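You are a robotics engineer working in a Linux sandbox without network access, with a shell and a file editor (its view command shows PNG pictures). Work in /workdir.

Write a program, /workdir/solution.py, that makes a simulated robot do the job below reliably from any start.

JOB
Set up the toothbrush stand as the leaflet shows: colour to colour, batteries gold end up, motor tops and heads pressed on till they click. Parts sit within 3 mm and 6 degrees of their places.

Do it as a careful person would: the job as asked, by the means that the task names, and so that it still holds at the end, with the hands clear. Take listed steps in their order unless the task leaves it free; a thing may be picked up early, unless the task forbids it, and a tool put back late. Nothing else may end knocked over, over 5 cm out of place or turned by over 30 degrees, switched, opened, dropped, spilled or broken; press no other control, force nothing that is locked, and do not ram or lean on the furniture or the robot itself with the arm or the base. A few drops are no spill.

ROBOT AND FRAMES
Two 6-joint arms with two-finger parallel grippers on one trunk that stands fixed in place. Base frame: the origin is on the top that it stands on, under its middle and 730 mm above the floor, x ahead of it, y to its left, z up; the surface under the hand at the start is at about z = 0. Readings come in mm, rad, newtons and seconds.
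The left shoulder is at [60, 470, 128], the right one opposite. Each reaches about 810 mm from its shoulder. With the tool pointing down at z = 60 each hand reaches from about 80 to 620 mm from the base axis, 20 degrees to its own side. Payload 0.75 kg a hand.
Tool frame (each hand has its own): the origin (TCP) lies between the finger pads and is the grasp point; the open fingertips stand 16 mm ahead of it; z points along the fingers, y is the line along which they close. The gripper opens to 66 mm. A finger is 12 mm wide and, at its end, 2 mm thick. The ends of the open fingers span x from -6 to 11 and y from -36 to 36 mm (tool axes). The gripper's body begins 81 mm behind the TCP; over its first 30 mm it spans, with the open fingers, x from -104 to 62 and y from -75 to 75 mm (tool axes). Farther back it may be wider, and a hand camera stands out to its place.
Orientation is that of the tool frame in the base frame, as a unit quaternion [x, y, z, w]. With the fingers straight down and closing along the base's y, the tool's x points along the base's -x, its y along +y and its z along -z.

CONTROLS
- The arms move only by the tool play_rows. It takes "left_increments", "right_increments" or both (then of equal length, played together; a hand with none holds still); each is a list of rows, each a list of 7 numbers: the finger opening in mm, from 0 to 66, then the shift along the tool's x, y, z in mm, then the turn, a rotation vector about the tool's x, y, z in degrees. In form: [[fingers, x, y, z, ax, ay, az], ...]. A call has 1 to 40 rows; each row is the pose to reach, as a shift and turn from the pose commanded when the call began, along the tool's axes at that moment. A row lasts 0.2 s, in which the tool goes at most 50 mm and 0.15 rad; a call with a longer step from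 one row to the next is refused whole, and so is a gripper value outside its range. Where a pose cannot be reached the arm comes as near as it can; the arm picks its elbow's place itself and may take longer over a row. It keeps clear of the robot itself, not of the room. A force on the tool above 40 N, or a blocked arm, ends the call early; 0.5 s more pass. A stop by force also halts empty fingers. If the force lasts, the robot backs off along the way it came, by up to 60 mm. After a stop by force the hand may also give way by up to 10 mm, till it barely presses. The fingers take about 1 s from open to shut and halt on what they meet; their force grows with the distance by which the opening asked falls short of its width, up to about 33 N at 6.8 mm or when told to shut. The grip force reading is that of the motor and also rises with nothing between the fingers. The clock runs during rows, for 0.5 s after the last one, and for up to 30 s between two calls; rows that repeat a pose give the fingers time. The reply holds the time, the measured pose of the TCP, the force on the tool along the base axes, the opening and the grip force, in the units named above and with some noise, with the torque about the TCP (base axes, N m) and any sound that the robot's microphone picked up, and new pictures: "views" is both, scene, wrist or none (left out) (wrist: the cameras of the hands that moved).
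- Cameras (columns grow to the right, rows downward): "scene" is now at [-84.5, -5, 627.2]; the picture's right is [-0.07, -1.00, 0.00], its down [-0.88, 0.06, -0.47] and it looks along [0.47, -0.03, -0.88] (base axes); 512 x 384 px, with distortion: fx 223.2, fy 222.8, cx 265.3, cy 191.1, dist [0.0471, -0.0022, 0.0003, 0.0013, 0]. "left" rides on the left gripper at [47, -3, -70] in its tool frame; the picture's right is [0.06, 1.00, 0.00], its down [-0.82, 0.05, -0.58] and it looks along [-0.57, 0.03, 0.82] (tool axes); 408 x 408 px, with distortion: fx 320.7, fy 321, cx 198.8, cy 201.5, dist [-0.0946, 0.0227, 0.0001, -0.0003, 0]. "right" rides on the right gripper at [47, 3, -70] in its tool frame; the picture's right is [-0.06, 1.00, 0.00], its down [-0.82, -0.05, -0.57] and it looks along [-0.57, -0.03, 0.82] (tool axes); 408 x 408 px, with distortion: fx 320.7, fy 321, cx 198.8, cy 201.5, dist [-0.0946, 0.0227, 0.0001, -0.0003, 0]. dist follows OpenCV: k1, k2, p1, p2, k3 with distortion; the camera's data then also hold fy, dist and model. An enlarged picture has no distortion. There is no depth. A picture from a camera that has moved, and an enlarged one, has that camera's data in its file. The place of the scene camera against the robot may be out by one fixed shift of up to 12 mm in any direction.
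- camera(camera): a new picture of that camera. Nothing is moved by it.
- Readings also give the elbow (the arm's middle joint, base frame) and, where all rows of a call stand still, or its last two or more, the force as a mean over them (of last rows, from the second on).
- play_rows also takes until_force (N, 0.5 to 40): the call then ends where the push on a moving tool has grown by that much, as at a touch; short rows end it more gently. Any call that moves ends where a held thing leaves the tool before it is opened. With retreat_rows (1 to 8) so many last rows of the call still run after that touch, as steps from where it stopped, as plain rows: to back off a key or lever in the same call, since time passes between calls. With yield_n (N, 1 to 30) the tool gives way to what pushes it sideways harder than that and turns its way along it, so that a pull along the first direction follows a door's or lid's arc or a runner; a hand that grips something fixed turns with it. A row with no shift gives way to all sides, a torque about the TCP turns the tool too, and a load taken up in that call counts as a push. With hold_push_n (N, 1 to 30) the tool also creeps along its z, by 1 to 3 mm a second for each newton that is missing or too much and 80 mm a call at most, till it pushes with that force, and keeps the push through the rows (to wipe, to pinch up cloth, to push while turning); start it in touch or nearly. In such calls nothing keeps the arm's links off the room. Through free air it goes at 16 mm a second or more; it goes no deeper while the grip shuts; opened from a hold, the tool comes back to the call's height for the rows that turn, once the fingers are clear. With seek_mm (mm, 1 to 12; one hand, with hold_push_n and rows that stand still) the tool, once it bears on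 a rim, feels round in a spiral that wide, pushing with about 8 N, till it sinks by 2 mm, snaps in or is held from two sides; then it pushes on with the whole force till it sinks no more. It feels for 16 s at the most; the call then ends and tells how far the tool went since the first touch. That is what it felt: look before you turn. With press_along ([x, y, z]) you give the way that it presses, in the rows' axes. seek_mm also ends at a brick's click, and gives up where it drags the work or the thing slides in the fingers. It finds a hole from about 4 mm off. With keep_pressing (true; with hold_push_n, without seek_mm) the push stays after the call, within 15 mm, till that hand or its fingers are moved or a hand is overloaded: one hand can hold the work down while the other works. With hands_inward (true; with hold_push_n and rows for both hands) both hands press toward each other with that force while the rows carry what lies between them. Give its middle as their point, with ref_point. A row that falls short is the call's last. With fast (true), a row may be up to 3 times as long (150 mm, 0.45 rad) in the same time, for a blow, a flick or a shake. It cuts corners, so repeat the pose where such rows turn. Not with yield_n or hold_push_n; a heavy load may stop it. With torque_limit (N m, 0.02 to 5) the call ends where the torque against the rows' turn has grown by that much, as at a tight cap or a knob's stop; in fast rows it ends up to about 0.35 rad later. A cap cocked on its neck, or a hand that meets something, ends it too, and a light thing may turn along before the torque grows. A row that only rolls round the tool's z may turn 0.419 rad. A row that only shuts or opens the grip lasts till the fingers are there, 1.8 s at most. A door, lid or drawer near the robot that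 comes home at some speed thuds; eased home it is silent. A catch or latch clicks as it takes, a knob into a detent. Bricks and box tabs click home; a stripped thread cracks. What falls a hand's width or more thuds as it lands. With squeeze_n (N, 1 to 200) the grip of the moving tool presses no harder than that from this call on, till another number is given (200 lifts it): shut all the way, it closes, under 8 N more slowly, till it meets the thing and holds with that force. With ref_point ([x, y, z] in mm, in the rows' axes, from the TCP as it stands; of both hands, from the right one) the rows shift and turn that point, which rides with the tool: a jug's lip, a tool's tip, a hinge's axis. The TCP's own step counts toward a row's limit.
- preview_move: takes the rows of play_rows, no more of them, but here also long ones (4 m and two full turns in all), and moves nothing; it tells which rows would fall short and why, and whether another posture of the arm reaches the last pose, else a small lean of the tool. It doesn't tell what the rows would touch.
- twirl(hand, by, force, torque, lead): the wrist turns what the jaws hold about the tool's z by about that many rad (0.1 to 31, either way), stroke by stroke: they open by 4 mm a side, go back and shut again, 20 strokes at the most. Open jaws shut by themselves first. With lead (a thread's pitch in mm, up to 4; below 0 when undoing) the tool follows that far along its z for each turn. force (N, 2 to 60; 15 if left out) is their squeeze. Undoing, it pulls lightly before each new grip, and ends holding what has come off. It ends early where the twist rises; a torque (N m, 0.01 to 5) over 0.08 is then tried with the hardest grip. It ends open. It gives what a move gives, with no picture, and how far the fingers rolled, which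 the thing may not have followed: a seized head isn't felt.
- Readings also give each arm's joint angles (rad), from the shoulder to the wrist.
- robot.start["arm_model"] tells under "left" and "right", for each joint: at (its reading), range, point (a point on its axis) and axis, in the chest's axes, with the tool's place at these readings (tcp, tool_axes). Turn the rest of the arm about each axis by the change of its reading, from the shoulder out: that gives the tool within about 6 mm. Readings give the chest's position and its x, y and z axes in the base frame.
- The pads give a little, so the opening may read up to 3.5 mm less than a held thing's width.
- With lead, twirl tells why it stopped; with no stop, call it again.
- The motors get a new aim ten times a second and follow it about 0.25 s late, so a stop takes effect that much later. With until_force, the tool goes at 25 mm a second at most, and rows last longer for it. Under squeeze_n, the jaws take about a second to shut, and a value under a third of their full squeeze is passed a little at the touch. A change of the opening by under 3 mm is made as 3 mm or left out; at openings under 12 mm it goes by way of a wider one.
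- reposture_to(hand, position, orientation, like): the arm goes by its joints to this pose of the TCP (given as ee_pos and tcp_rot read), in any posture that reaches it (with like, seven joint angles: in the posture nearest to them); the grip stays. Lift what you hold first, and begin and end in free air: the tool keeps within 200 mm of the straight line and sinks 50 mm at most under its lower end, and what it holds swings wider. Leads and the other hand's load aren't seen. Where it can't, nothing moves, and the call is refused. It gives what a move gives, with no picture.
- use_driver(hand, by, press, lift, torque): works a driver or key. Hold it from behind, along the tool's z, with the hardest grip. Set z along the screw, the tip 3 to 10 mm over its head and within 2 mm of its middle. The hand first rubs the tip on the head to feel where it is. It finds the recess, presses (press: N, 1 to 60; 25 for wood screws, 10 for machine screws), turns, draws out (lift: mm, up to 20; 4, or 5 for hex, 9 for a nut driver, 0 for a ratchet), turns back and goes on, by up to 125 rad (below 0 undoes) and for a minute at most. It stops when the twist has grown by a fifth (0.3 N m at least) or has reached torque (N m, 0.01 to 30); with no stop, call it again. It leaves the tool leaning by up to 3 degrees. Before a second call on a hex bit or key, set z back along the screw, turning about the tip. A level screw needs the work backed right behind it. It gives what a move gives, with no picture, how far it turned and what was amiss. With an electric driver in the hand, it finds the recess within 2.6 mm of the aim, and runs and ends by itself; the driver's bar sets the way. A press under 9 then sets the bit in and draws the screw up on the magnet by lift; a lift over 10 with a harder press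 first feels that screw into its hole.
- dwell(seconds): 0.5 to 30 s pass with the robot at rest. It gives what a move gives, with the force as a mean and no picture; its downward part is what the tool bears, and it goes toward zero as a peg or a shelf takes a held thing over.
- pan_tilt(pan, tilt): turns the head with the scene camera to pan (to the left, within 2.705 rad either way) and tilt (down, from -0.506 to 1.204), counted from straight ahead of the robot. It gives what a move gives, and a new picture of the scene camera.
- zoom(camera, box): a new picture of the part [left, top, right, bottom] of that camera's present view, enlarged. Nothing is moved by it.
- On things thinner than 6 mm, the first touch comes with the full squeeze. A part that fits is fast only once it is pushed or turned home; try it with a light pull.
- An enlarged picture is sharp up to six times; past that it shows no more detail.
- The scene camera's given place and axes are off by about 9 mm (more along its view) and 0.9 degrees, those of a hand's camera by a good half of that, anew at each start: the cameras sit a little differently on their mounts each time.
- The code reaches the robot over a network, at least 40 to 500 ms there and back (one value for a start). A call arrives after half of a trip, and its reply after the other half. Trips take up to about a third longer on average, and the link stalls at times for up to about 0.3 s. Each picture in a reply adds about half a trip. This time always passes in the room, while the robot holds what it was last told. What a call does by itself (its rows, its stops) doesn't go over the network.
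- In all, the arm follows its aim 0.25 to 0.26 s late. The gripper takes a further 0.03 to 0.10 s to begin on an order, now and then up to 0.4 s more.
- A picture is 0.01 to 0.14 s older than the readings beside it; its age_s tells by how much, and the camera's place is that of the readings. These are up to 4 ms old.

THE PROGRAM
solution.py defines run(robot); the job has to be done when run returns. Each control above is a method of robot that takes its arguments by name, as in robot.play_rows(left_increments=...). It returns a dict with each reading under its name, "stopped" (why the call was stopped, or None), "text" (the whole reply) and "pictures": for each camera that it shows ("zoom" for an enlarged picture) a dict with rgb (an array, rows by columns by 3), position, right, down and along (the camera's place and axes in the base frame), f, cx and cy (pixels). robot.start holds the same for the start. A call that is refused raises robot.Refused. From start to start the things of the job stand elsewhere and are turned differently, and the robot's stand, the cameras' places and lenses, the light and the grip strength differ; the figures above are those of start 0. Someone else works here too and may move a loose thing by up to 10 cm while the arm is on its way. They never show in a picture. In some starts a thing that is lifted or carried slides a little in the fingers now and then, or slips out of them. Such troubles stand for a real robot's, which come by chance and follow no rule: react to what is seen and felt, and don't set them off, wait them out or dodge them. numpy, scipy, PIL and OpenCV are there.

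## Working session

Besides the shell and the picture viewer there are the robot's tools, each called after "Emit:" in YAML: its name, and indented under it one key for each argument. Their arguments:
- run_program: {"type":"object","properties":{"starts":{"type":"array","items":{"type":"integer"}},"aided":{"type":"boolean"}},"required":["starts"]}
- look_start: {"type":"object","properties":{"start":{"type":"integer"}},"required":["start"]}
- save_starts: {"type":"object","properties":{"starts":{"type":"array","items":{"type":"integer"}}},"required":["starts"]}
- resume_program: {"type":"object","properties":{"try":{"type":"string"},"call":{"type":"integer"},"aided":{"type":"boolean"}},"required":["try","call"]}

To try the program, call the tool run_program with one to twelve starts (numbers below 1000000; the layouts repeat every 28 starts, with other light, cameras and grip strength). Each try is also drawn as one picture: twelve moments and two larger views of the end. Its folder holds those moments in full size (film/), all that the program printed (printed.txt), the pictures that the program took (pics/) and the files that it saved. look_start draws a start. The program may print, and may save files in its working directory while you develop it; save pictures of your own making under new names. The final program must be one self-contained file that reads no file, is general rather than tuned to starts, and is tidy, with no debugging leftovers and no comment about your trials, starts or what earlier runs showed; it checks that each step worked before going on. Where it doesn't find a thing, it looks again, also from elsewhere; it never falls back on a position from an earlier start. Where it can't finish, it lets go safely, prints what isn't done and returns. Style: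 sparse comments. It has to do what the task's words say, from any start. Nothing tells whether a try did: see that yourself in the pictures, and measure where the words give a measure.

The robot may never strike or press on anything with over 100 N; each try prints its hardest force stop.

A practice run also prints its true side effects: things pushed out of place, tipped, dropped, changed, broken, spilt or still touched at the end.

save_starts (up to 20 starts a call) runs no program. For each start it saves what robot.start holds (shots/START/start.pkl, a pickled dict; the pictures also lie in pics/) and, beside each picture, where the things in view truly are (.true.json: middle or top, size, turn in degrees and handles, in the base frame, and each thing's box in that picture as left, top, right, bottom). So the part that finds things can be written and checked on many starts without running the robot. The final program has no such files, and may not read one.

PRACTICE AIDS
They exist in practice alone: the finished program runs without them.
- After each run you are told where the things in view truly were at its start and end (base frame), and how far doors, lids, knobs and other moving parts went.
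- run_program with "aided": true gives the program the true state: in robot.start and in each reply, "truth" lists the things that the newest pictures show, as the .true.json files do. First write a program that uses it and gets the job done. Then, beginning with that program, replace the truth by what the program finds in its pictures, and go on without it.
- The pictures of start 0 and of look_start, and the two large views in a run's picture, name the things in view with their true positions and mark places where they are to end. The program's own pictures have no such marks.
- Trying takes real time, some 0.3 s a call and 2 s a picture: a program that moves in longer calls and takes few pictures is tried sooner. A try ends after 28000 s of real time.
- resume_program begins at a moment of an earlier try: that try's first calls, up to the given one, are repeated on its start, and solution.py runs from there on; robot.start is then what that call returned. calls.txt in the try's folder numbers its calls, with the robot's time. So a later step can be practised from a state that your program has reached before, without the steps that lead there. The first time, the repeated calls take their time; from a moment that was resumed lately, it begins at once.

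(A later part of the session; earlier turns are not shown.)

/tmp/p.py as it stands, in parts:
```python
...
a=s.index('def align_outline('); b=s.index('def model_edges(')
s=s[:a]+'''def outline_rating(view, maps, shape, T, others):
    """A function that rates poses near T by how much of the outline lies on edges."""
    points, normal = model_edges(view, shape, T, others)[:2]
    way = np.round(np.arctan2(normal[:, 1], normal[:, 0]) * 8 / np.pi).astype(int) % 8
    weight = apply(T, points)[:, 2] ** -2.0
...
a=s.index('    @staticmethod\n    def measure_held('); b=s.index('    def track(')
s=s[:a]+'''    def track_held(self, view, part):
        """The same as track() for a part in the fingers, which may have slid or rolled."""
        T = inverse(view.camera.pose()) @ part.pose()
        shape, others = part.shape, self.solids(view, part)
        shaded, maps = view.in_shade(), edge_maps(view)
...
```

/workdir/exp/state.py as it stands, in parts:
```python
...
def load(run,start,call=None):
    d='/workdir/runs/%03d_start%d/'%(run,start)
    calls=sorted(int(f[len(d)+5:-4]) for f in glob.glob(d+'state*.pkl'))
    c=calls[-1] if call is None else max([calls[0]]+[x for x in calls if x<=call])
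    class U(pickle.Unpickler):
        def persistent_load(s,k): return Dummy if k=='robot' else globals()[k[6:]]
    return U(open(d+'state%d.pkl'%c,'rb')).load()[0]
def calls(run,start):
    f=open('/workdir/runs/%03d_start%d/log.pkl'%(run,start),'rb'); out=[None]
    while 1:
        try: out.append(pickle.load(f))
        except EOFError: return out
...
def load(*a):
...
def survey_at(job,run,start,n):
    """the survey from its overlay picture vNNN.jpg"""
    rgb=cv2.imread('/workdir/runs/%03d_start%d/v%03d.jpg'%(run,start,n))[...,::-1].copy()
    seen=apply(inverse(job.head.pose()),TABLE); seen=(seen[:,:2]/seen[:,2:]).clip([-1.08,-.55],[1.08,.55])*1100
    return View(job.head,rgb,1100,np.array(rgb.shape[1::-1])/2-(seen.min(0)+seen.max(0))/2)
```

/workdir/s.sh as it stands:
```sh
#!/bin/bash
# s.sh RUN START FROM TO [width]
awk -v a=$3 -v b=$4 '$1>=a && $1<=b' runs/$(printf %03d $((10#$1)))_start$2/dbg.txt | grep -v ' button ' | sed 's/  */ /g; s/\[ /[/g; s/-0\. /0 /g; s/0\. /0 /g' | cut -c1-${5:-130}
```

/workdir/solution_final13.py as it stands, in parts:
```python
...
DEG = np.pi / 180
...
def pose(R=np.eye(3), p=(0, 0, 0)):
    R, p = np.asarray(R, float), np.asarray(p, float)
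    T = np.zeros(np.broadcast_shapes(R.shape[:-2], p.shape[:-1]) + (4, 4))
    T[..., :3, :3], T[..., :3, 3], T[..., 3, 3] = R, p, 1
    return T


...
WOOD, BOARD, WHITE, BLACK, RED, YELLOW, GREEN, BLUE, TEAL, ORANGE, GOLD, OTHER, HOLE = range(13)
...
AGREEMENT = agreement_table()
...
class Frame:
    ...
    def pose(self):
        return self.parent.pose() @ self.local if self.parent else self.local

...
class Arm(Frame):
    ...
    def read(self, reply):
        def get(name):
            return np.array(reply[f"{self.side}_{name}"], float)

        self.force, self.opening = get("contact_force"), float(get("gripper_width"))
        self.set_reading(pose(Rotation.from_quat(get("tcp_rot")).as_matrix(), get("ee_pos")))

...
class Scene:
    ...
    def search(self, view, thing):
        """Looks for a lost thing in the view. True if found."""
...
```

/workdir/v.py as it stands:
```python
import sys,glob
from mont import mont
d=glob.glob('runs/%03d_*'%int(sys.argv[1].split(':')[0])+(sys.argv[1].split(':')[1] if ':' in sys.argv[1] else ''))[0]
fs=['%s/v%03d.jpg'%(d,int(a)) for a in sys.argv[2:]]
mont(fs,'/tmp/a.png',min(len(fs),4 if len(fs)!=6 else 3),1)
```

```bash
cd /workdir && cat > /tmp/t1.py <<'E'
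exec(open('/workdir/exp/state.py').read())
np.set_printoptions(precision=3,suppress=True,linewidth=200)
C=calls(46,21)
for i in range(166,175):
    n,k,r=C[i]
    if n=='zoom': continue
    print(i,n,r['left_ee_pos'],np.round(np.array(r['left_joint angles'])/DEG,1),r['left_contact_force'],r['left_gripper_width'])
    if n=='play_rows': print('    rows',len(k['left_increments']),np.round(k['left_increments'][-1],1))
print(C[174][2]['text'][:1500])
print(np.round(C[174][1]['left_increments'],2))
import pickle,glob
s=pickle.load(open(glob.glob('/workdir/shots/*/start.pkl')[0],'rb'))
print(s['arm_model']['left']['range'], np.array(s['arm_model']['left']['range'])/DEG)
E
python3 /tmp/t1.py; sed -n 172,178p runs/046_start21/calls.txt
```

```text
166 play_rows [212.8, 383.5, 19.1] [ 45.2  -4.5   0.  144.1 -16.   59.9 -28.4] [0.1, 1.1, -0.3] 24.8
    rows 4 [ 0.  -2.1  1.6 -3.6 -0.6 -0.6 -0.1]
167 play_rows [213.0, 382.4, 59.3] [ 45.5 -11.3   0.  140.7 -14.7  69.8 -31.4] [0.2, 0.5, -5.6] 24.8
    rows 6 [  0.   14.2   0.  -41.   -0.3  -0.2   0.4]
169 play_rows [265.0, 409.6, 21.4] [ 38.3 -12.8   0.  152.7 -36.6  41.9 -69.5] [3.8, -5.0, -3.0] 24.8
    rows 13 [  0.    9.5  53.7  49.  -21.    1.4  46.9]
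171 play_rows [254.1, 398.7, 19.5] [ 43.6 -12.2   0.  153.  -36.6  43.7 -64.5] [4.0, 1.0, 5.8] 24.8
    rows 5 [  0.  -20.6  -2.   -4.5   1.2   0.1   0.4]
173 play_rows [245.8, 392.8, 19.4] [ 46.6 -12.2   0.  153.  -35.3  45.2 -62.6] [2.2, 2.7, -2.0] 24.8
    rows 5 [ 0.  -7.7  4.3 -7.1 -0.9 -0.2 -0.7]
174 play_rows [245.7, 392.6, 19.5] [ 46.6 -12.2   0.  152.9 -35.2  45.3 -62.5] [0.8, 2.2, -1.5] 24.8
    rows 4 [36.   1.8 -2.1  1.5  0.6  0.2  0.2]
t: 339.4
left_ee_pos: [245.7, 392.6, 19.5]
left_tcp_rot: [0.905, 0.37, 0.194, -0.077]
left_contact_force: [0.8, 2.2, -1.5]
left_moment: [0.06, -0.08, -0.18]
left_gripper_width: 24.8
left_grasp_force: 33.2
left_joint angles: [0.813, -0.213, 0.0, 2.669, -0.614, 0.791, -1.091]
left_elbow: [56.1, 474.0, 433.9]
left hand out of reach, approached as far as the arm can: row 1 (row 1: the arm would meet the robot's body; short by 4.0 mm and 0.017 rad)
right_ee_pos: [252.5, -476.4, 271.6]
right_tcp_rot: [0.018, 1.0, -0.014, 0.001]
right_contact_force: [-0.6, 0.2, -0.2]
right_moment: [-0.01, 0.0, 0.02]
right_gripper_width: 65.9
right_grasp_force: 0.0
right_joint angles: [-0.003, -0.539, 0.0, 1.925, -0.028, 1.754, 0.026]
right_elbow: [-43.1, -470.1, 416.0]
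left joints allow a turn about the tool's z of: [0.524, -4.014]
chest position: [-0.1, 0.0, 128.0]
chest axes: [[1.0, 0.0, 0.0], [0.0, 1.0, 0.0], [0.0, 0.0, 1.0]]
head pan, tilt: [0.15, 1.002]
[[ 0.    1.76 -2.09  1.45  0.56  0.22  0.24]
 [36.    1.76 -2.09  1.45  0.56  0.22  0.24]
 [36.    1.76 -2.09  1.45  0.56  0.22  0.24]
 [36.    1.76 -2.09  1.45  0.56  0.22  0.24]]
[[-3.05433, 3.05433], [-1.81514, 1.22173], [0.0, 0.0], [0.03491, 3.10669], [-3.05433, 3.05433], [-1.8326, 2.19911], [-3.05433, 3.05433]] [[-175.  175.]
 [-104.   70.]
 [   0.    0.]
 [   2.  178.]
 [-175.  175.]
 [-105.  126.]
 [-175.  175.]]
172 335.5 s zoom
173 338.2 s play_rows
174 339.4 s play_rows
```

```bash
cd /workdir && grep -l "out of reach" runs/*/dbg.txt; grep -l "REFUSED" runs/*/dbg.txt; ./s.sh 46 22 0 21 200; ./s.sh 46 22 195 330 170 | grep -v "^[0-9]*  *v[0-9]* True" | head -90
```

```text
runs/017_start0/dbg.txt
runs/020_start10/dbg.txt
runs/020_start8/dbg.txt
runs/021_start14/dbg.txt
runs/022_start10/dbg.txt
runs/022_start14/dbg.txt
runs/046_start21/dbg.txt
runs/015_start0/dbg.txt
runs/046_start21/dbg.txt
20 survey 1 missing ['battery', 'battery']
196 hover [0.8 -1.9 41. -1.2 0.1 0.1]
198 hover [-0.5 -1.2 40.8 -0.3 0.1 0.2]
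199 entered [-0.8 -0.1 28.9 -0.2 0.2 0 ] [0 -2.7 2.8]
200 down [0.2 0.2 2.1 -0.2 0.1 0 ] [0.5 -1.3 3. ]
203 SET battery [0.8 -0.5 1. 0 ] False
203 ===== battery 212s
205 seek battery False 66
207 seek battery False 67
210 seek battery False 68
213 seek battery False 69
215 seek battery False 70
217 seek battery False 71
220 seek battery False 72
223 seek battery False 73
226 seek battery False 74
229 seek battery False 75
231 seek battery False 76
233 seek battery False 77
236 seek battery False 78
239 seek battery True 79
239 ===== battery 255s
239 plan battery cost 3.2 left tilt 0 at 42 room 20.0
239 hover at 45
243 plan battery cost 3.2 left tilt 0 at 42 room 20.0
243 hover at 45
247 at grasp [0.3 0.2 0.5 0 -0.1 0.1]
248 closed 12.7 want 14.0
250 goes to 0 [239.4 50.8 59.1] left 0.0
254 hover [-0.7 0.2 40.8 -0.1 0 0.2]
255 entered [0 -0.2 29.9 0 0.2 -0.1] [-0.4 -1.8 3.7]
256 down [0.4 0.9 1.8 0.1 0.1 0.1] [1. -2.6 3.7]
259 SET battery [0.6 -0.4 1.2 0 ] False
259 ===== battery 273s
261 seek battery False 87
263 seek battery False 88
266 seek battery False 89
269 seek battery False 90
271 seek battery False 91
273 seek battery False 92
276 seek battery False 93
279 seek battery False 94
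282 seek battery False 95
285 seek battery False 96
287 seek battery False 97
289 seek battery False 98
292 seek battery False 99
295 seek battery False 100
298 seek battery False 101
301 seek battery False 102
303 seek battery True 103
303 ===== battery 325s
305 plan battery cost 11.9 left tilt -75 at 45 room 3.9
305 hover at 45
309 plan battery cost 10.4 left tilt -75 at 45 room 7.7
309 hover at 45
311 v106 None d [0 0 0 0 0 -0.] cam 0.0 n0 
311 searched True 107
311 plan battery cost 18.4 left tilt -59 at 23 room 3.5
311 hover at 45
315 v109 None d [0 0 0 0 0 0.] cam 0.0 n0 
319 v110 None d [0 0 0 0 0 0.] cam 0.0 n0 
321 at grasp [-5.3 -1.5 -4.5 -1. 16.9 2.5]
322 closed 12.5 want 14.0
324 goes to 2 [295. 280 8.] left 8.3
329 hover [3.5 2. 6.8 -0.3 1.1 -0.1]
```

```bash
cd /workdir && python3 - <<'E'
import cv2
im=cv2.imread('runs/046_start22/v001.jpg'); print(im.shape)
cv2.imwrite('/tmp/a.png',cv2.resize(im[250:850,150:950],None,fx=1.5,fy=1.5,interpolation=cv2.INTER_CUBIC))
E
```

```text
(1080, 2440, 3)
```

View /tmp/a.png

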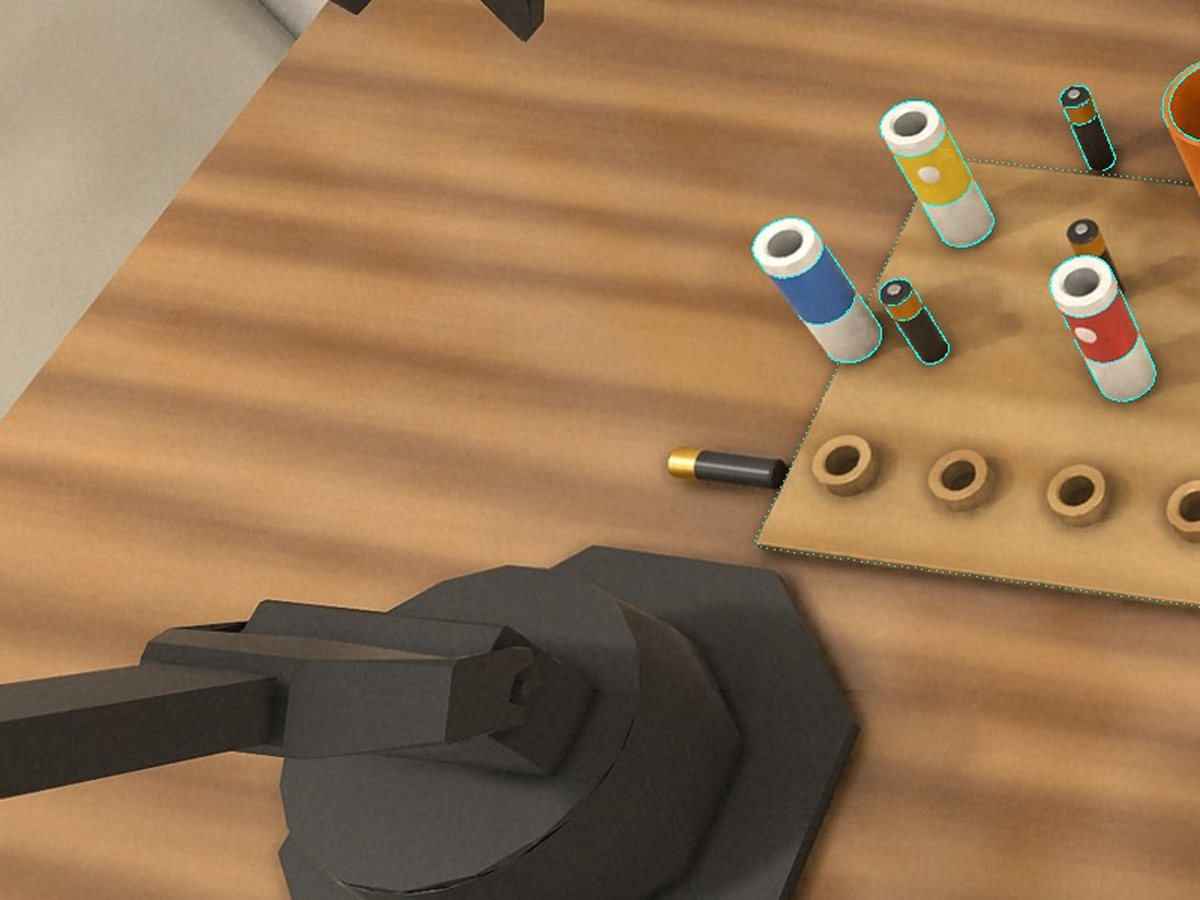

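```bash
cd /workdir && sed -n 1,140p src/03_vision.py; grep -n "def battery_shape" -A14 src/02_shapes.py; sed -n 1,75p src/02_shapes.py
```

```text
# Pictures. A colour is described by log(R/G), log(G/B) and the log of its brightness.

TINTS = [  # class, share of a usual picture, mean, standard deviations, their correlation
    (WOOD, 0.35, (0.30, 0.33, 4.60), (0.06, 0.07, 0.30), 0.6),
    (BOARD, 0.15, (0.23, 0.40, 4.75), (0.04, 0.08, 0.25), 0.5),
    (WHITE, 0.15, (0.06, 0.08, 5.00), (0.045, 0.06, 0.35), 0.6),
    (BLACK, 0.10, (0.10, 0.12, 3.50), (0.10, 0.11, 0.35), 0.7),
    (RED, 0.02, (0.92, 0.14, 4.25), (0.18, 0.09, 0.35), 0.3),
    (YELLOW, 0.02, (0.22, 1.12, 4.55), (0.05, 0.25, 0.35), 0.3),
    (GREEN, 0.02, (-0.43, 0.45, 4.45), (0.14, 0.10, 0.38), -0.2),
    (BLUE, 0.02, (-0.36, -0.39, 4.35), (0.12, 0.13, 0.38), 0.7),
    (TEAL, 0.02, (-0.92, -0.03, 4.40), (0.30, 0.07, 0.35), 0.4),
    (ORANGE, 0.02, (0.72, 1.20, 4.10), (0.09, 0.28, 0.40), 0.5),
    (GOLD, 0.01, (0.47, 1.20, 4.05), (0.08, 0.30, 0.30), 0.5),
    (OTHER, 0.12, (0.15, 0.30, 4.30), (0.60, 0.70, 0.80), 0.0)]
SHARE, TINT, TINT_SPREAD, TINT_TIE = (np.array(v) for v in list(zip(*TINTS))[1:])
TINT_WEIGHT = np.linalg.inv([np.outer(s, s) * [[1, r, 0], [r, 1, 0], [0, 0, 1]]
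                             for s, r in zip(TINT_SPREAD, TINT_TIE)])
CELL_LOW, CELL_SIZE, CELLS = np.array([-1.8, -1.1, 2.0]), np.array([0.03, 0.04, 0.2]), (120, 90, 20)


def class_chances(tints):
    off = tints[:, None] - TINT
    far = np.einsum("nki,kij,nkj->nk", off, TINT_WEIGHT, off, optimize=True)
    chance = SHARE * np.sqrt(np.linalg.det(TINT_WEIGHT)) * (1 + far / 12) ** -7.5
    return chance / chance.sum(1, keepdims=True)


def agreement_table():
    """For each cell of colour space and each class: from -1 (not it) to 1 (it).

    A blank row follows, and then the cells again for pixels that can only speak against a class.
    """
    tints = CELL_LOW + (np.indices(CELLS).reshape(3, -1).T + 0.5) * CELL_SIZE
    chances = np.vstack([class_chances(some) for some in np.array_split(tints, 20)])
    odds = np.log(np.float32(chances / np.maximum(SHARE, 0.08)) + 1e-9)
    odds[:, OTHER] = 0
    table = np.vstack([np.clip(odds / 1.5, -1, 1), np.zeros(len(TINT))])
    for colour, alike in ((GOLD, YELLOW), (YELLOW, GOLD), (ORANGE, GOLD)):
        table[:-1, colour] = np.maximum(table[:-1, colour], np.clip(odds[:, alike] / 1.5, -1, 0.4))
    table = np.c_[table, np.maximum(table[:, ORANGE], table[:, BLACK])]
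    return np.vstack([table, np.minimum(table, 0)]).astype(np.float32)


AGREEMENT = agreement_table()
IN_SHADE = AGREEMENT.copy()  # under the hand, white and blue may look as dark as black
IN_SHADE[:, [WHITE, BLUE]] = np.maximum(AGREEMENT[:, [WHITE, BLUE]], AGREEMENT[:, [BLACK]])
BLANK = int(np.prod(CELLS))


class View:
    """A picture without distortion, seen from the frame `camera`."""

    def __init__(self, camera, rgb, f, centre):
        self.camera, self.f, self.centre = camera, f, np.array(centre, float)
        self.size, self.agreement = np.array(rgb.shape[1::-1]), AGREEMENT
        self.rgb = np.sqrt(rgb.astype(np.float32) + 8)
        logs = np.log(cv2.GaussianBlur(rgb, (3, 3), 0.7).astype(np.float32) + 8)
        tints = logs @ np.float32([[1, 0, 1 / 3], [-1, 1, 1 / 3], [0, -1, 1 / 3]])
        filled = rgb.any(2)
        step = max(1, filled.sum() // 3000)
        tints -= self.colour_cast(tints[filled][::step])
        cell = ((tints - np.float32(CELL_LOW)) / np.float32(CELL_SIZE)).astype(np.int32)
        self.cell = np.int32(np.ravel_multi_index(tuple(cell.transpose(2, 0, 1)), CELLS, "clip"))
        self.cell[~filled] = BLANK
        self.cell[[0, -1]] = self.cell[:, [0, -1]] = BLANK

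    @staticmethod
    def colour_cast(tints):
        cast = np.zeros(3)
        for _ in range(5):
            chance = class_chances(tints - cast)
            count = chance.sum(0) + 1e-6
            weight = np.minimum(count / len(tints) * 10, 1)[:, None, None] * TINT_WEIGHT
            off = chance.T @ tints / count[:, None] - TINT
            cast = np.linalg.solve(weight.sum(0) + np.diag([150, 100, 8]),
                                   np.einsum("kij,kj->i", weight, off))
        return cast.astype(np.float32)

    def in_shade(self):
        view = copy.copy(self)
        view.agreement = IN_SHADE
        return view

    def project(self, points):
        return self.f * points[..., :2] / np.maximum(points[..., 2:], 1) + self.centre

    def rays(self, pixels):
        flat_rays = (pixels - self.centre) / self.f
        return unit(np.concatenate([flat_rays, np.ones_like(flat_rays[..., :1])], -1))

    def cells_at(self, pixels, cell=None):
        at = np.clip(pixels + 0.5, 0, self.size - 1).astype(int)
        return (self.cell if cell is None else cell)[at[..., 1], at[..., 0]]

    def shows(self, pixels, margin=0):
        return ((pixels > margin) & (pixels < self.size - 1 - margin)).all(-1) \
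            & (self.cells_at(pixels) != BLANK)

    def slopes(self, T, points):
        """How the pixels of a thing's points move with a small shift and turn of the thing."""
        seen = apply(T, points)
        lens = np.zeros((len(points), 2, 3))
        lens[:, 0, 0] = lens[:, 1, 1] = 1
        lens[:, :, 2] = -seen[:, :2] / seen[:, 2:]
        shift = lens * (self.f / seen[:, 2])[:, None, None] @ T[:3, :3]
        return np.concatenate([shift, np.cross(points[:, None], shift)], 2)


def first_hits(rays, solids):
    """The nearest of the solids (shape, pose in the camera) on each ray: which, how far, colour."""
    which, far = np.full(len(rays), -1), np.full(len(rays), np.inf)
    colour = np.full(len(rays), OTHER)
    for k, (shape, T) in enumerate(solids):
        middle = point(T, shape.middle)
        near = np.nonzero(middle @ middle - (rays @ middle) ** 2 < shape.radius ** 2)[0]
        if len(near):
            i, t, c = shape.cast(inverse(T)[:3, 3], rays[near] @ T[:3, :3])
            closer = t < far[near[i]]
            i = near[i[closer]]
            which[i], far[i], colour[i] = k, t[closer], c[closer]
    return which, far, colour


def in_sight(view, seen, solids):
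    """Mask of the points, given in the camera, that are in the picture and behind no solid."""
    mask = (seen[..., 2] > 15) & view.shows(view.project(seen))
    mask[mask] = first_hits(unit(seen[mask]), solids)[1] > np.linalg.norm(seen[mask], axis=1) - 0.5
    return mask


def visible_skin(view, shape, T, others):
    """Mask of the skin points in sight, and the area in pixels that each stands for."""
    places, normals, _ = shape.skin
    seen = apply(T, places)
    area = -((normals @ T[:3, :3].T) * seen).sum(1) * view.f ** 2 / np.maximum(seen[:, 2], 15) ** 3
    mask = area > 0
    mask[mask] = in_sight(view, seen[mask], [(shape, T)] + others)
    return mask, area

145:def battery_shape():
146-    return Shape(lathe([(0, 6.4, BLACK), (0.6, 7, BLACK), (36, 7.1, GOLD),
147-                        (48.3, 7.2, BLACK), (49, 6.5)])
148-                 + lathe([(49, 2.7, OTHER), (50.3, 2.7)]) + [patch(0, 5, OTHER)],
149-                 [post(0, 50, 7)], True)
150-
151-
152-def top_shape(colour):
153-    body = lathe([(0, 12.5, colour), (0.8, 13.2, colour), (28.8, 13.2, WHITE), (38.3, 11.2, WHITE),
154-                  (45, 7.6)])
155-    return Shape(body + lathe([(45, 2.1, WHITE), (59, 2.1)]) + [patch(0, 8, OTHER)],
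156-                 [post(0, 34, 13), post(34, 45, 12.5, 8), post(45, 59, 2)], True)
157-
158-
159-def head_shape(colour):
# Solid models. A thing's z is its upright axis and its front is -x.

WOOD, BOARD, WHITE, BLACK, RED, YELLOW, GREEN, BLUE, TEAL, ORANGE, GOLD, OTHER, HOLE = range(13)
COLOURS = {"red": RED, "yellow": YELLOW, "green": GREEN, "blue": BLUE}
ROW = {"red": 81.0, "yellow": 27.0, "green": -27.0, "blue": -81.0}
SIDES = 32
AROUND = np.arange(SIDES) * 2 * np.pi / SIDES
PLATE_Z, BOARD_Z, BOARD_HALF = 14.0, 8.0, 110.0
SOCKET_X, SOCKET_Z, FLOOR_Z, BUTTON_Z, BRUSH_Z = -34.0, 44.0, 16.0, 55.0, 59.7
BEAKER_AT, TUBE_AT = (28.0, 54.0), (28.0, -54.0)
TUBE = np.array([(16, 14.5, 14.5), (40, 13.4, 16.2), (63, 10.6, 18), (87, 6, 19.8),
                 (110, 0.6, 21.5)])
LEAFLET_HALF, LEAFLET_RUN, LEAFLET_Z = 212.0, 154.0, 266.0


def ring(z, rx, ry=None, at=(0, 0)):
    ry = rx if ry is None else ry
    return np.c_[at[0] + rx * np.cos(AROUND), at[1] + ry * np.sin(AROUND), np.full(SIDES, z)]


def square(z, x0, x1, y0, y1, corner=0.05):
    arc = np.linspace(0, np.pi / 2, SIDES // 4)
    middles = [(x1 - corner, y1 - corner), (x0 + corner, y1 - corner),
               (x0 + corner, y0 + corner), (x1 - corner, y0 + corner)]
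    return np.vstack([np.c_[x + corner * np.cos(arc + i * np.pi / 2),
                            y + corner * np.sin(arc + i * np.pi / 2), np.full(len(arc), z)]
                      for i, (x, y) in enumerate(middles)])


def piece(low, high, side, bottom=None):
    return low, high, [side] * SIDES + [side if bottom is None else bottom, side]


def lathe(profile, at=(0, 0)):
    """Pieces from rows (z, radius, colour from here up to the next row)."""
    return [piece(ring(a[0], a[1], at=at), ring(b[0], b[1], at=at), a[2])
            for a, b in zip(profile, profile[1:])]


def patch(z, radius, colour, at=(0, 0)):
    return piece(ring(z - 0.03, radius, at=at), ring(z + 0.03, radius, at=at), colour)


def sideways(x, z, ry, rz=None):
    return ring(x, ry, rz)[:, [2, 0, 1]] + [0, 0, z]


class Shape:
    """Convex pieces, each spanned by two rings, with a colour class on every face."""

    def __init__(self, pieces, blocks=(), is_round=False, pitch=None, count=900):
        self.is_round = is_round
        self.low, self.high, self.colour = (np.array(v) for v in zip(*pieces))
        self.blocks = list(blocks)
        corners = np.concatenate([self.low, self.high], 1)
        middle = (self.low + self.high) / 2
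        axis = unit(self.high.mean(1) - self.low.mean(1))[:, None]
        cap = unit(np.cross(self.low[:, 8] - self.low[:, 0], self.low[:, 16] - self.low[:, 0]))
        cap = (cap * np.sign((cap * axis[:, 0]).sum(1, keepdims=True)))[:, None]
        rise = self.high - self.low
        side = unit(np.cross(np.roll(middle, -1, 1) - middle, rise + np.roll(rise, -1, 1)))
        side *= np.sign((side * (middle - middle.mean(1, keepdims=True))).sum(2, keepdims=True))
        self.normal = np.concatenate([side, -cap, cap], 1)
        self.offset = (self.normal @ corners.transpose(0, 2, 1)).max(2)
        self.middles = corners.mean(1)
        self.radii = np.linalg.norm(corners - self.middles[:, None], axis=2).max(1)
        self.corners = corners.reshape(-1, 3)
        self.middle = (self.corners.min(0) + self.corners.max(0)) / 2
        self.radius = np.linalg.norm(self.corners - self.middle, axis=1).max()
        self.pitch = pitch or max(0.8, self.radius / 50)
        rings = np.unique(np.concatenate([self.low, self.high]).round(4), axis=0)
        self.rim, self.rim_way = self.along(rings.reshape(-1, 3),
                                            np.roll(rings, -1, 1).reshape(-1, 3))
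        self.skin = self.cover(count)
```

```bash
cd /workdir && cat > /tmp/t2.py <<'E'
exec(open('/workdir/exp/state.py').read())
job=load(46,22,40); sc=job.scene
view=survey_at(job,46,22,1)
DEBUG=1
b=[p for p in sc.parts if p.kind=='battery' and p.state=='lost'][0]
print(sc.search(view,b), b.pose()[:3,3])
names='WOOD BOARD WHITE BLACK RED YELLOW GREEN BLUE TEAL ORANGE GOLD OTHER HOLE'.split()
im=cv2.imread('runs/046_start22/v001.jpg')
for x in (605,640):
  for y in range(548,576,2):
    a=AGREEMENT[view.cell[y,x]]
    print(x,y,im[y,x,::-1],names[a[:12].argmax()],'black %.1f gold %.1f'%(a[BLACK],a[GOLD]))
E
python3 /tmp/t2.py
```

```text
    battery [268. 366.  33.] tilt 0/1 found 0.92 agree 0.50 score 357 area 1228 gap -0.2 True
    battery [398. 328.  24.] tilt 0/1 found 0.90 agree 0.45 score 219 area 1029 gap -1.0 True
    battery [192. 431.  12.] tilt 88/87 found 0.97 agree -0.06 score 313 area 1494 gap -3.6 False
    battery [398. 327.  11.] tilt 103/93 found 0.72 agree 0.35 score 154 area 962 gap -1.8 True
    battery [396. 326.  13.] tilt 87/88 found 0.69 agree 0.33 score 145 area 1037 gap -2.5 False
    battery [270. 366.  14.] tilt 89/91 found 0.56 agree 0.20 score 35 area 1263 gap -1.5 True
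False [ 378.38 -311.9    28.55]
605 548 [165 110  45] GOLD black -1.0 gold 0.7
605 550 [184 129  47] YELLOW black -1.0 gold 0.4
605 552 [205 150  57] YELLOW black -1.0 gold 0.4
605 554 [223 181  79] YELLOW black -1.0 gold 0.4
605 556 [255 246 172] OTHER black -1.0 gold -1.0
605 558 [255 252 193] WHITE black -1.0 gold -1.0
605 560 [252 223 131] BOARD black -1.0 gold 0.0
605 562 [226 184  86] YELLOW black -1.0 gold 0.4
605 564 [162 111  28] GOLD black -1.0 gold 1.0
605 566 [128  77  14] GOLD black -1.0 gold 1.0
605 568 [119  74  32] GOLD black -1.0 gold 1.0
605 570 [131  95  63] WOOD black -1.0 gold -1.0
605 572 [128  93  63] WOOD black -1.0 gold -1.0
605 574 [142 106  74] WOOD black -1.0 gold -1.0
640 548 [146 107  76] WOOD black -1.0 gold -1.0
640 550 [131  99  76] WOOD black -1.0 gold -1.0
640 552 [113  92  75] WOOD black 0.0 gold -1.0
640 554 [70 57 49] BLACK black 1.0 gold -1.0
640 556 [68 63 59] BLACK black 1.0 gold -1.0
640 558 [76 73 68] BLACK black 1.0 gold -1.0
640 560 [96 89 83] WHITE black -1.0 gold -1.0
640 562 [161 154 148] WHITE black -1.0 gold -1.0
640 564 [84 79 75] WHITE black -0.1 gold -1.0
640 566 [77 73 70] BLACK black 1.0 gold -1.0
640 568 [54 50 47] BLACK black 1.0 gold -1.0
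640 570 [46 39 33] BLACK black 1.0 gold -1.0
640 572 [55 41 30] BLACK black 1.0 gold -1.0
640 574 [83 60 44] WOOD black -0.5 gold -1.0
```

```bash
cd /workdir && sed -n 140,325p src/03_vision.py; sed -n 283,300p src/06_scene.py; python3 v.py 46:22 103 104 105 106 107 108 109 110 111
```

```text
def skin_scores(view, shape, poses, mask=slice(None), cell=None):
    """For each pose: the pixels that have the model's colours, less those that have others."""
    places, normals, colours = (v[mask] for v in shape.skin)
    seen = apply(poses, places)
    facing = inverse(poses)[:, :3, 3] @ normals.T - (places * normals).sum(1)
    area = np.maximum(facing, 0) * view.f ** 2 / np.maximum(seen[..., 2], 15) ** 3
    return (view.agreement[view.cells_at(view.project(seen), cell), colours] * area).sum(1)


def not_glancing(shape, T, least=0.5):
    """Mask of the skin points that face the camera enough to show their own colour."""
    places, normals, _ = shape.skin
    return (unit(normals) * unit(inverse(T)[:3, 3] - places)).sum(1) > least


def skin_agreement(view, shape, T, others):
    """How well the colour that fits worst agrees, from -1 to 1, and the pixels in sight."""
    mask, area = visible_skin(view, shape, T, others)
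    mask &= shape.skin[2] != OTHER
    pixels = area[mask].sum()
    mask &= not_glancing(shape, T)
    places, colours, area = shape.skin[0][mask], shape.skin[2][mask], area[mask]
    agree = view.agreement[view.cells_at(view.project(apply(T, places))), colours]
    means = [np.average(agree[colours == c], weights=area[colours == c]) for c in set(colours)
             if area[colours == c].sum() > 0.12 * area.sum() and (colours == c).sum() > 5]
    return min(means, default=0.15), pixels


def nudged(T, steps):
    return T @ pose(turn(steps[..., 3:]), steps[..., :3])


def best_pose(T, prior, rate, count):
    """The pose within the prior that rate(poses, round) likes best, by rounds of random tries."""
    rng = np.random.default_rng(0)
    values, axes = np.linalg.eigh(prior)
    root = axes * np.sqrt(np.maximum(values, 0))
    mean, shape_of = np.zeros(6), np.eye(6) * 1.3
    for k in range(6):
        tries = mean + rng.normal(size=(count, 6)) @ shape_of.T
        tries[0] = mean
        score = rate(nudged(T, tries @ root.T), k)
        penalty = (tries ** 2).sum(1) * np.abs(score).max() / 300
        order = np.argsort(penalty - score)[:max(20, count // 16)]
        mean = tries[order].mean(0)
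        shape_of = np.linalg.cholesky(np.cov(tries[order].T) + 0.15 * shape_of @ shape_of.T)
    return nudged(T, root @ mean), score[order].mean()


def align(view, shape, T, prior, mask=slice(None), cell=None, count=160):
    """The pose within the prior whose colours fit best."""
    def rate(poses, _):
        return skin_scores(view, shape, poses, mask, cell)

    return best_pose(T, prior, rate, count)[0]


def edge_maps(view):
    """From coarse to fine, and for eight directions: how near each pixel is to such an edge."""
    smooth = cv2.GaussianBlur(view.rgb, (0, 0), 0.8)
    across, down = (cv2.Sobel(smooth, -1, *way) / 8 for way in ((1, 0), (0, 1)))
    slopes = np.array([np.linalg.norm(across * np.cos(a) + down * np.sin(a), axis=2)
                       for a in np.float32(np.arange(8) * np.pi / 8)])
    most = slopes.max(0) + 1e-6
    maps = np.clip((most - 0.12) / 0.35, 0, 1) * (slopes / most) ** 8
    return np.array([[cv2.GaussianBlur(cv2.dilate(layer, np.ones((n, n))), (0, 0), 0.5 + n / 3)
                      for layer in maps] for n in (7, 3, 1)])


def outline_rating(view, maps, shape, T, others):
    """A function that rates poses near T by how much of the outline lies on edges."""
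    points, normal = model_edges(view, shape, T, others)[:2]
    way = np.round(np.arctan2(normal[:, 1], normal[:, 0]) * 8 / np.pi).astype(int) % 8
    weight = apply(T, points)[:, 2] ** -2.0
    weight *= (len(points) > 15) / (weight.sum() + 1e-12)

    def rate(poses, fineness=5):
        at = np.clip(view.project(apply(poses, points)) + 0.5, 0, view.size - 1).astype(int)
        return maps[fineness // 2][way, at[..., 1], at[..., 0]] @ weight

    return rate


def model_edges(view, shape, T, others):
    """The thing's edges in sight: points, their normals in the picture and both sides' colours."""
    points, way = shape.outline(inverse(T)[:3, 3])
    seen = apply(T, points)
    pixels = view.project(seen)
    keep = (seen[:, 2] > 15) & view.shows(pixels, 5)
    points, way, seen, pixels = points[keep], way[keep], seen[keep], pixels[keep]
    normal = unit(view.project(apply(T, points + way * 0.1)) - pixels)[:, ::-1] * [1, -1]
    step = np.array([-0.3, 0.3, -2.5, 2.5])[:, None, None]
    hits = first_hits(view.rays(pixels + step * normal).reshape(-1, 3), [(shape, T)] + others)
    which, far, colour = (v.reshape(4, -1) for v in hits)
    behind = far - np.linalg.norm(seen, axis=1)
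    blur = 1 + 4 * np.sqrt(seen[:, 2] / view.f)
    on = (which[:2] == 0) & (np.abs(behind[:2]) < blur)
    clear = (behind[:2] > -blur).all(0) & (which[:2] == which[2:]).all(0) \
        & (colour[:2] == colour[2:]).all(0)
    outline = on.any(0) & (which[:2] != 0).any(0) & ((behind[:2].max(0) > 2 * blur) | ~on.all(0))
    outline &= np.where(on[0], which[1] <= 0, which[0] <= 0) | (behind[:2].max(0) > 2 * blur) \
        | (colour[0] != colour[1])
    step_down = on.any(0) & (behind[:2].max(0) > 2 * blur)
    border = (which[:2] == 0).all(0) & (colour[0] != colour[1]) & (colour[:2] != OTHER).all(0)
    keep = clear & on.any(0) & (outline | step_down & (colour[0] != colour[1]) | border)
    flip = ~on[0]
    normal[flip] *= -1
    inner, outer = np.where(flip, colour[1], colour[0]), np.where(flip, colour[0], colour[1])
    keep &= (inner != OTHER) & ((inner != outer) | (inner == WHITE))
    return points[keep], normal[keep], inner[keep], outer[keep], ~on.all(0)[keep]


def find_edges(view, pixels, normal, inner, outer, reach):
    """Offsets along the normals to the likeliest edges in the picture, and how sure each is."""
    steps = np.arange(-reach - 3, reach + 3.1, 0.5)
    line = pixels[:, None] + steps[:, None] * normal[:, None]
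    side = normal[:, None, ::-1] * [1, -1]
    profile = sum(cv2.remap(view.rgb, np.float32(line + k * side), None, cv2.INTER_CUBIC,
                            borderMode=cv2.BORDER_REPLICATE) for k in (-1, 0, 1)) / 3
    slope = np.linalg.norm(profile[:, 4:] - profile[:, :-4], axis=2)
    cells = view.cells_at(line)
    side_of = view.agreement[cells, inner[:, None]] - 0.5 * view.agreement[cells, outer[:, None]]
    change = (side_of[:, :-12] + side_of[:, 2:-10] - side_of[:, 10:-2] - side_of[:, 12:]) / 2
    darker = (outer == HOLE) * 1 - (inner == HOLE)
    fall = (profile[:, 2:-10] - profile[:, 10:-2]).mean(2) * darker[:, None]
    change = np.where(darker[:, None] != 0, fall.clip(-1, 1), change)
    before, here, after = slope[:, 3:-5], slope[:, 4:-4], slope[:, 5:-3]
    offsets = steps[6:-6]
    merit = np.log(here + 0.1) + 0.8 * change - 0.8 * (offsets / reach) ** 2
    merit[(here < before) | (here <= after)] = -99
    best = np.arange(len(pixels)), merit.argmax(1)
    bend = np.minimum(before[best] - 2 * here[best] + after[best], -1e-6)
    sure = np.clip((here[best] - 0.4) / 1.2, 0, 1) * np.clip(0.4 + 0.6 * change[best], 0.05, 1)
    return offsets[best[1]] + 0.25 * (before[best] - after[best]) / bend, sure * (merit[best] > -99)


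def difference(A, B):
    """The small shift and turn, in A's axes, that leads from A to B."""
    D = inverse(A) @ B
    return np.r_[D[:3, 3], turn_of(D[:3, :3])]


def fit_edges(view, shape, expected, prior, T, others, reach=4):
    """Fits the outline, beginning at T.

    Returns the pose, the evidence (rows H and values y with H @ step = y at unit noise)
    and the share of the edges that were found; or None if too few edges are in sight.
    """
    stiffness = np.zeros((7, 7))
    stiffness[:6, :6] = np.linalg.inv(prior + np.diag(spread(0.01, 0.01) ** 2))
    grown = 0.0
    passes = np.geomspace(2 * reach, 3, 3 + (reach > 6)).round()
    for reach, tolerance in zip(passes, (passes - 0.6) / 2):
        points, normal, inner, outer, is_outline = model_edges(view, shape, T, others)
        if len(points) < 15:
            return None
        scale = view.f / point(T, shape.middle)[2].clip(30)
        stiffness[6, 6] = 1 / (0.25 ** 2 + (0.08 * scale) ** 2)
        pixels = view.project(apply(T, points))
        offset, sure = find_edges(view, pixels, normal, inner, outer, reach)
        sure = sure * min(1, shape.pitch * scale / 3) / 0.6 ** 2
        target = (pixels * normal).sum(1) + offset
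        swing = np.abs((normal * view.slopes(T, points)[:, :, 5]).sum(1))
        turning = swing > 0.25 * scale * np.hypot(*points.T[:2]).clip(0, 15)
        turning &= not shape.is_round
        for width in tolerance * np.array([3, 2, 1.4, 1, 1]):
            J = np.c_[np.einsum("ni,nij->nj", normal, view.slopes(T, points)), is_outline]
            J[:, 5] *= turning
            miss = target - (view.project(apply(T, points)) * normal).sum(1) - grown * is_outline
            weight = sure / (1 + (miss / width) ** 2) ** 2
            info, pull = J.T * weight @ J, J.T * weight @ miss
            off = np.r_[difference(expected, T), grown]
            off[5] *= not shape.is_round
            step = np.linalg.solve(info + stiffness, pull - stiffness @ off)
            fitted, grown_at = T, grown
            T, grown = nudged(T, step[:6]), grown + step[6]
    share = info[:6, 6] / (info[6, 6] + stiffness[6, 6])
    pull = pull[:6] - share * (pull[6] - stiffness[6, 6] * grown_at)
    values, axes = np.linalg.eigh(info[:6, :6] - np.outer(share, info[6, :6]))
    values = np.sqrt(np.maximum(values, 1e-9))
    found = (np.abs(miss) < 1.2) & (sure > 0.15 * sure.max())
    telling = inner != outer
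    return fitted, (values[:, None] * axes.T, axes.T @ pull / values), \
        found[telling].sum() / max(telling.sum(), 12)
        def rank(thing):
            far = np.linalg.norm(point(thing.pose(), thing.shape.middle) - eye)
            return thing is not self.stand, thing.kind == "battery", far / thing.shape.radius

        things = sorted(self.known([self.leaflet] + self.boards), key=rank)
        return {thing: self.track(view, thing, thing is target) for thing in things}

    def read_front(self, view, part, others):
        """Measures where round a part its button or bristles are, or notes where they are not."""
        T = inverse(view.camera.pose()) @ part.pose()
        eye = inverse(T)[:3, 3] - EZ * BUTTON_Z
        size = view.f / np.linalg.norm(eye) * np.hypot(*unit(eye)[:2])
        if size < 0.5:
            return
        score = (button_scores if part.kind == "handle" else tuft_scores)(view, part, T, others)
        best = score.argmax()
        part.unseen &= score > -0.3
        half_hidden = not (score[best - 12] and score[best - 348])
```

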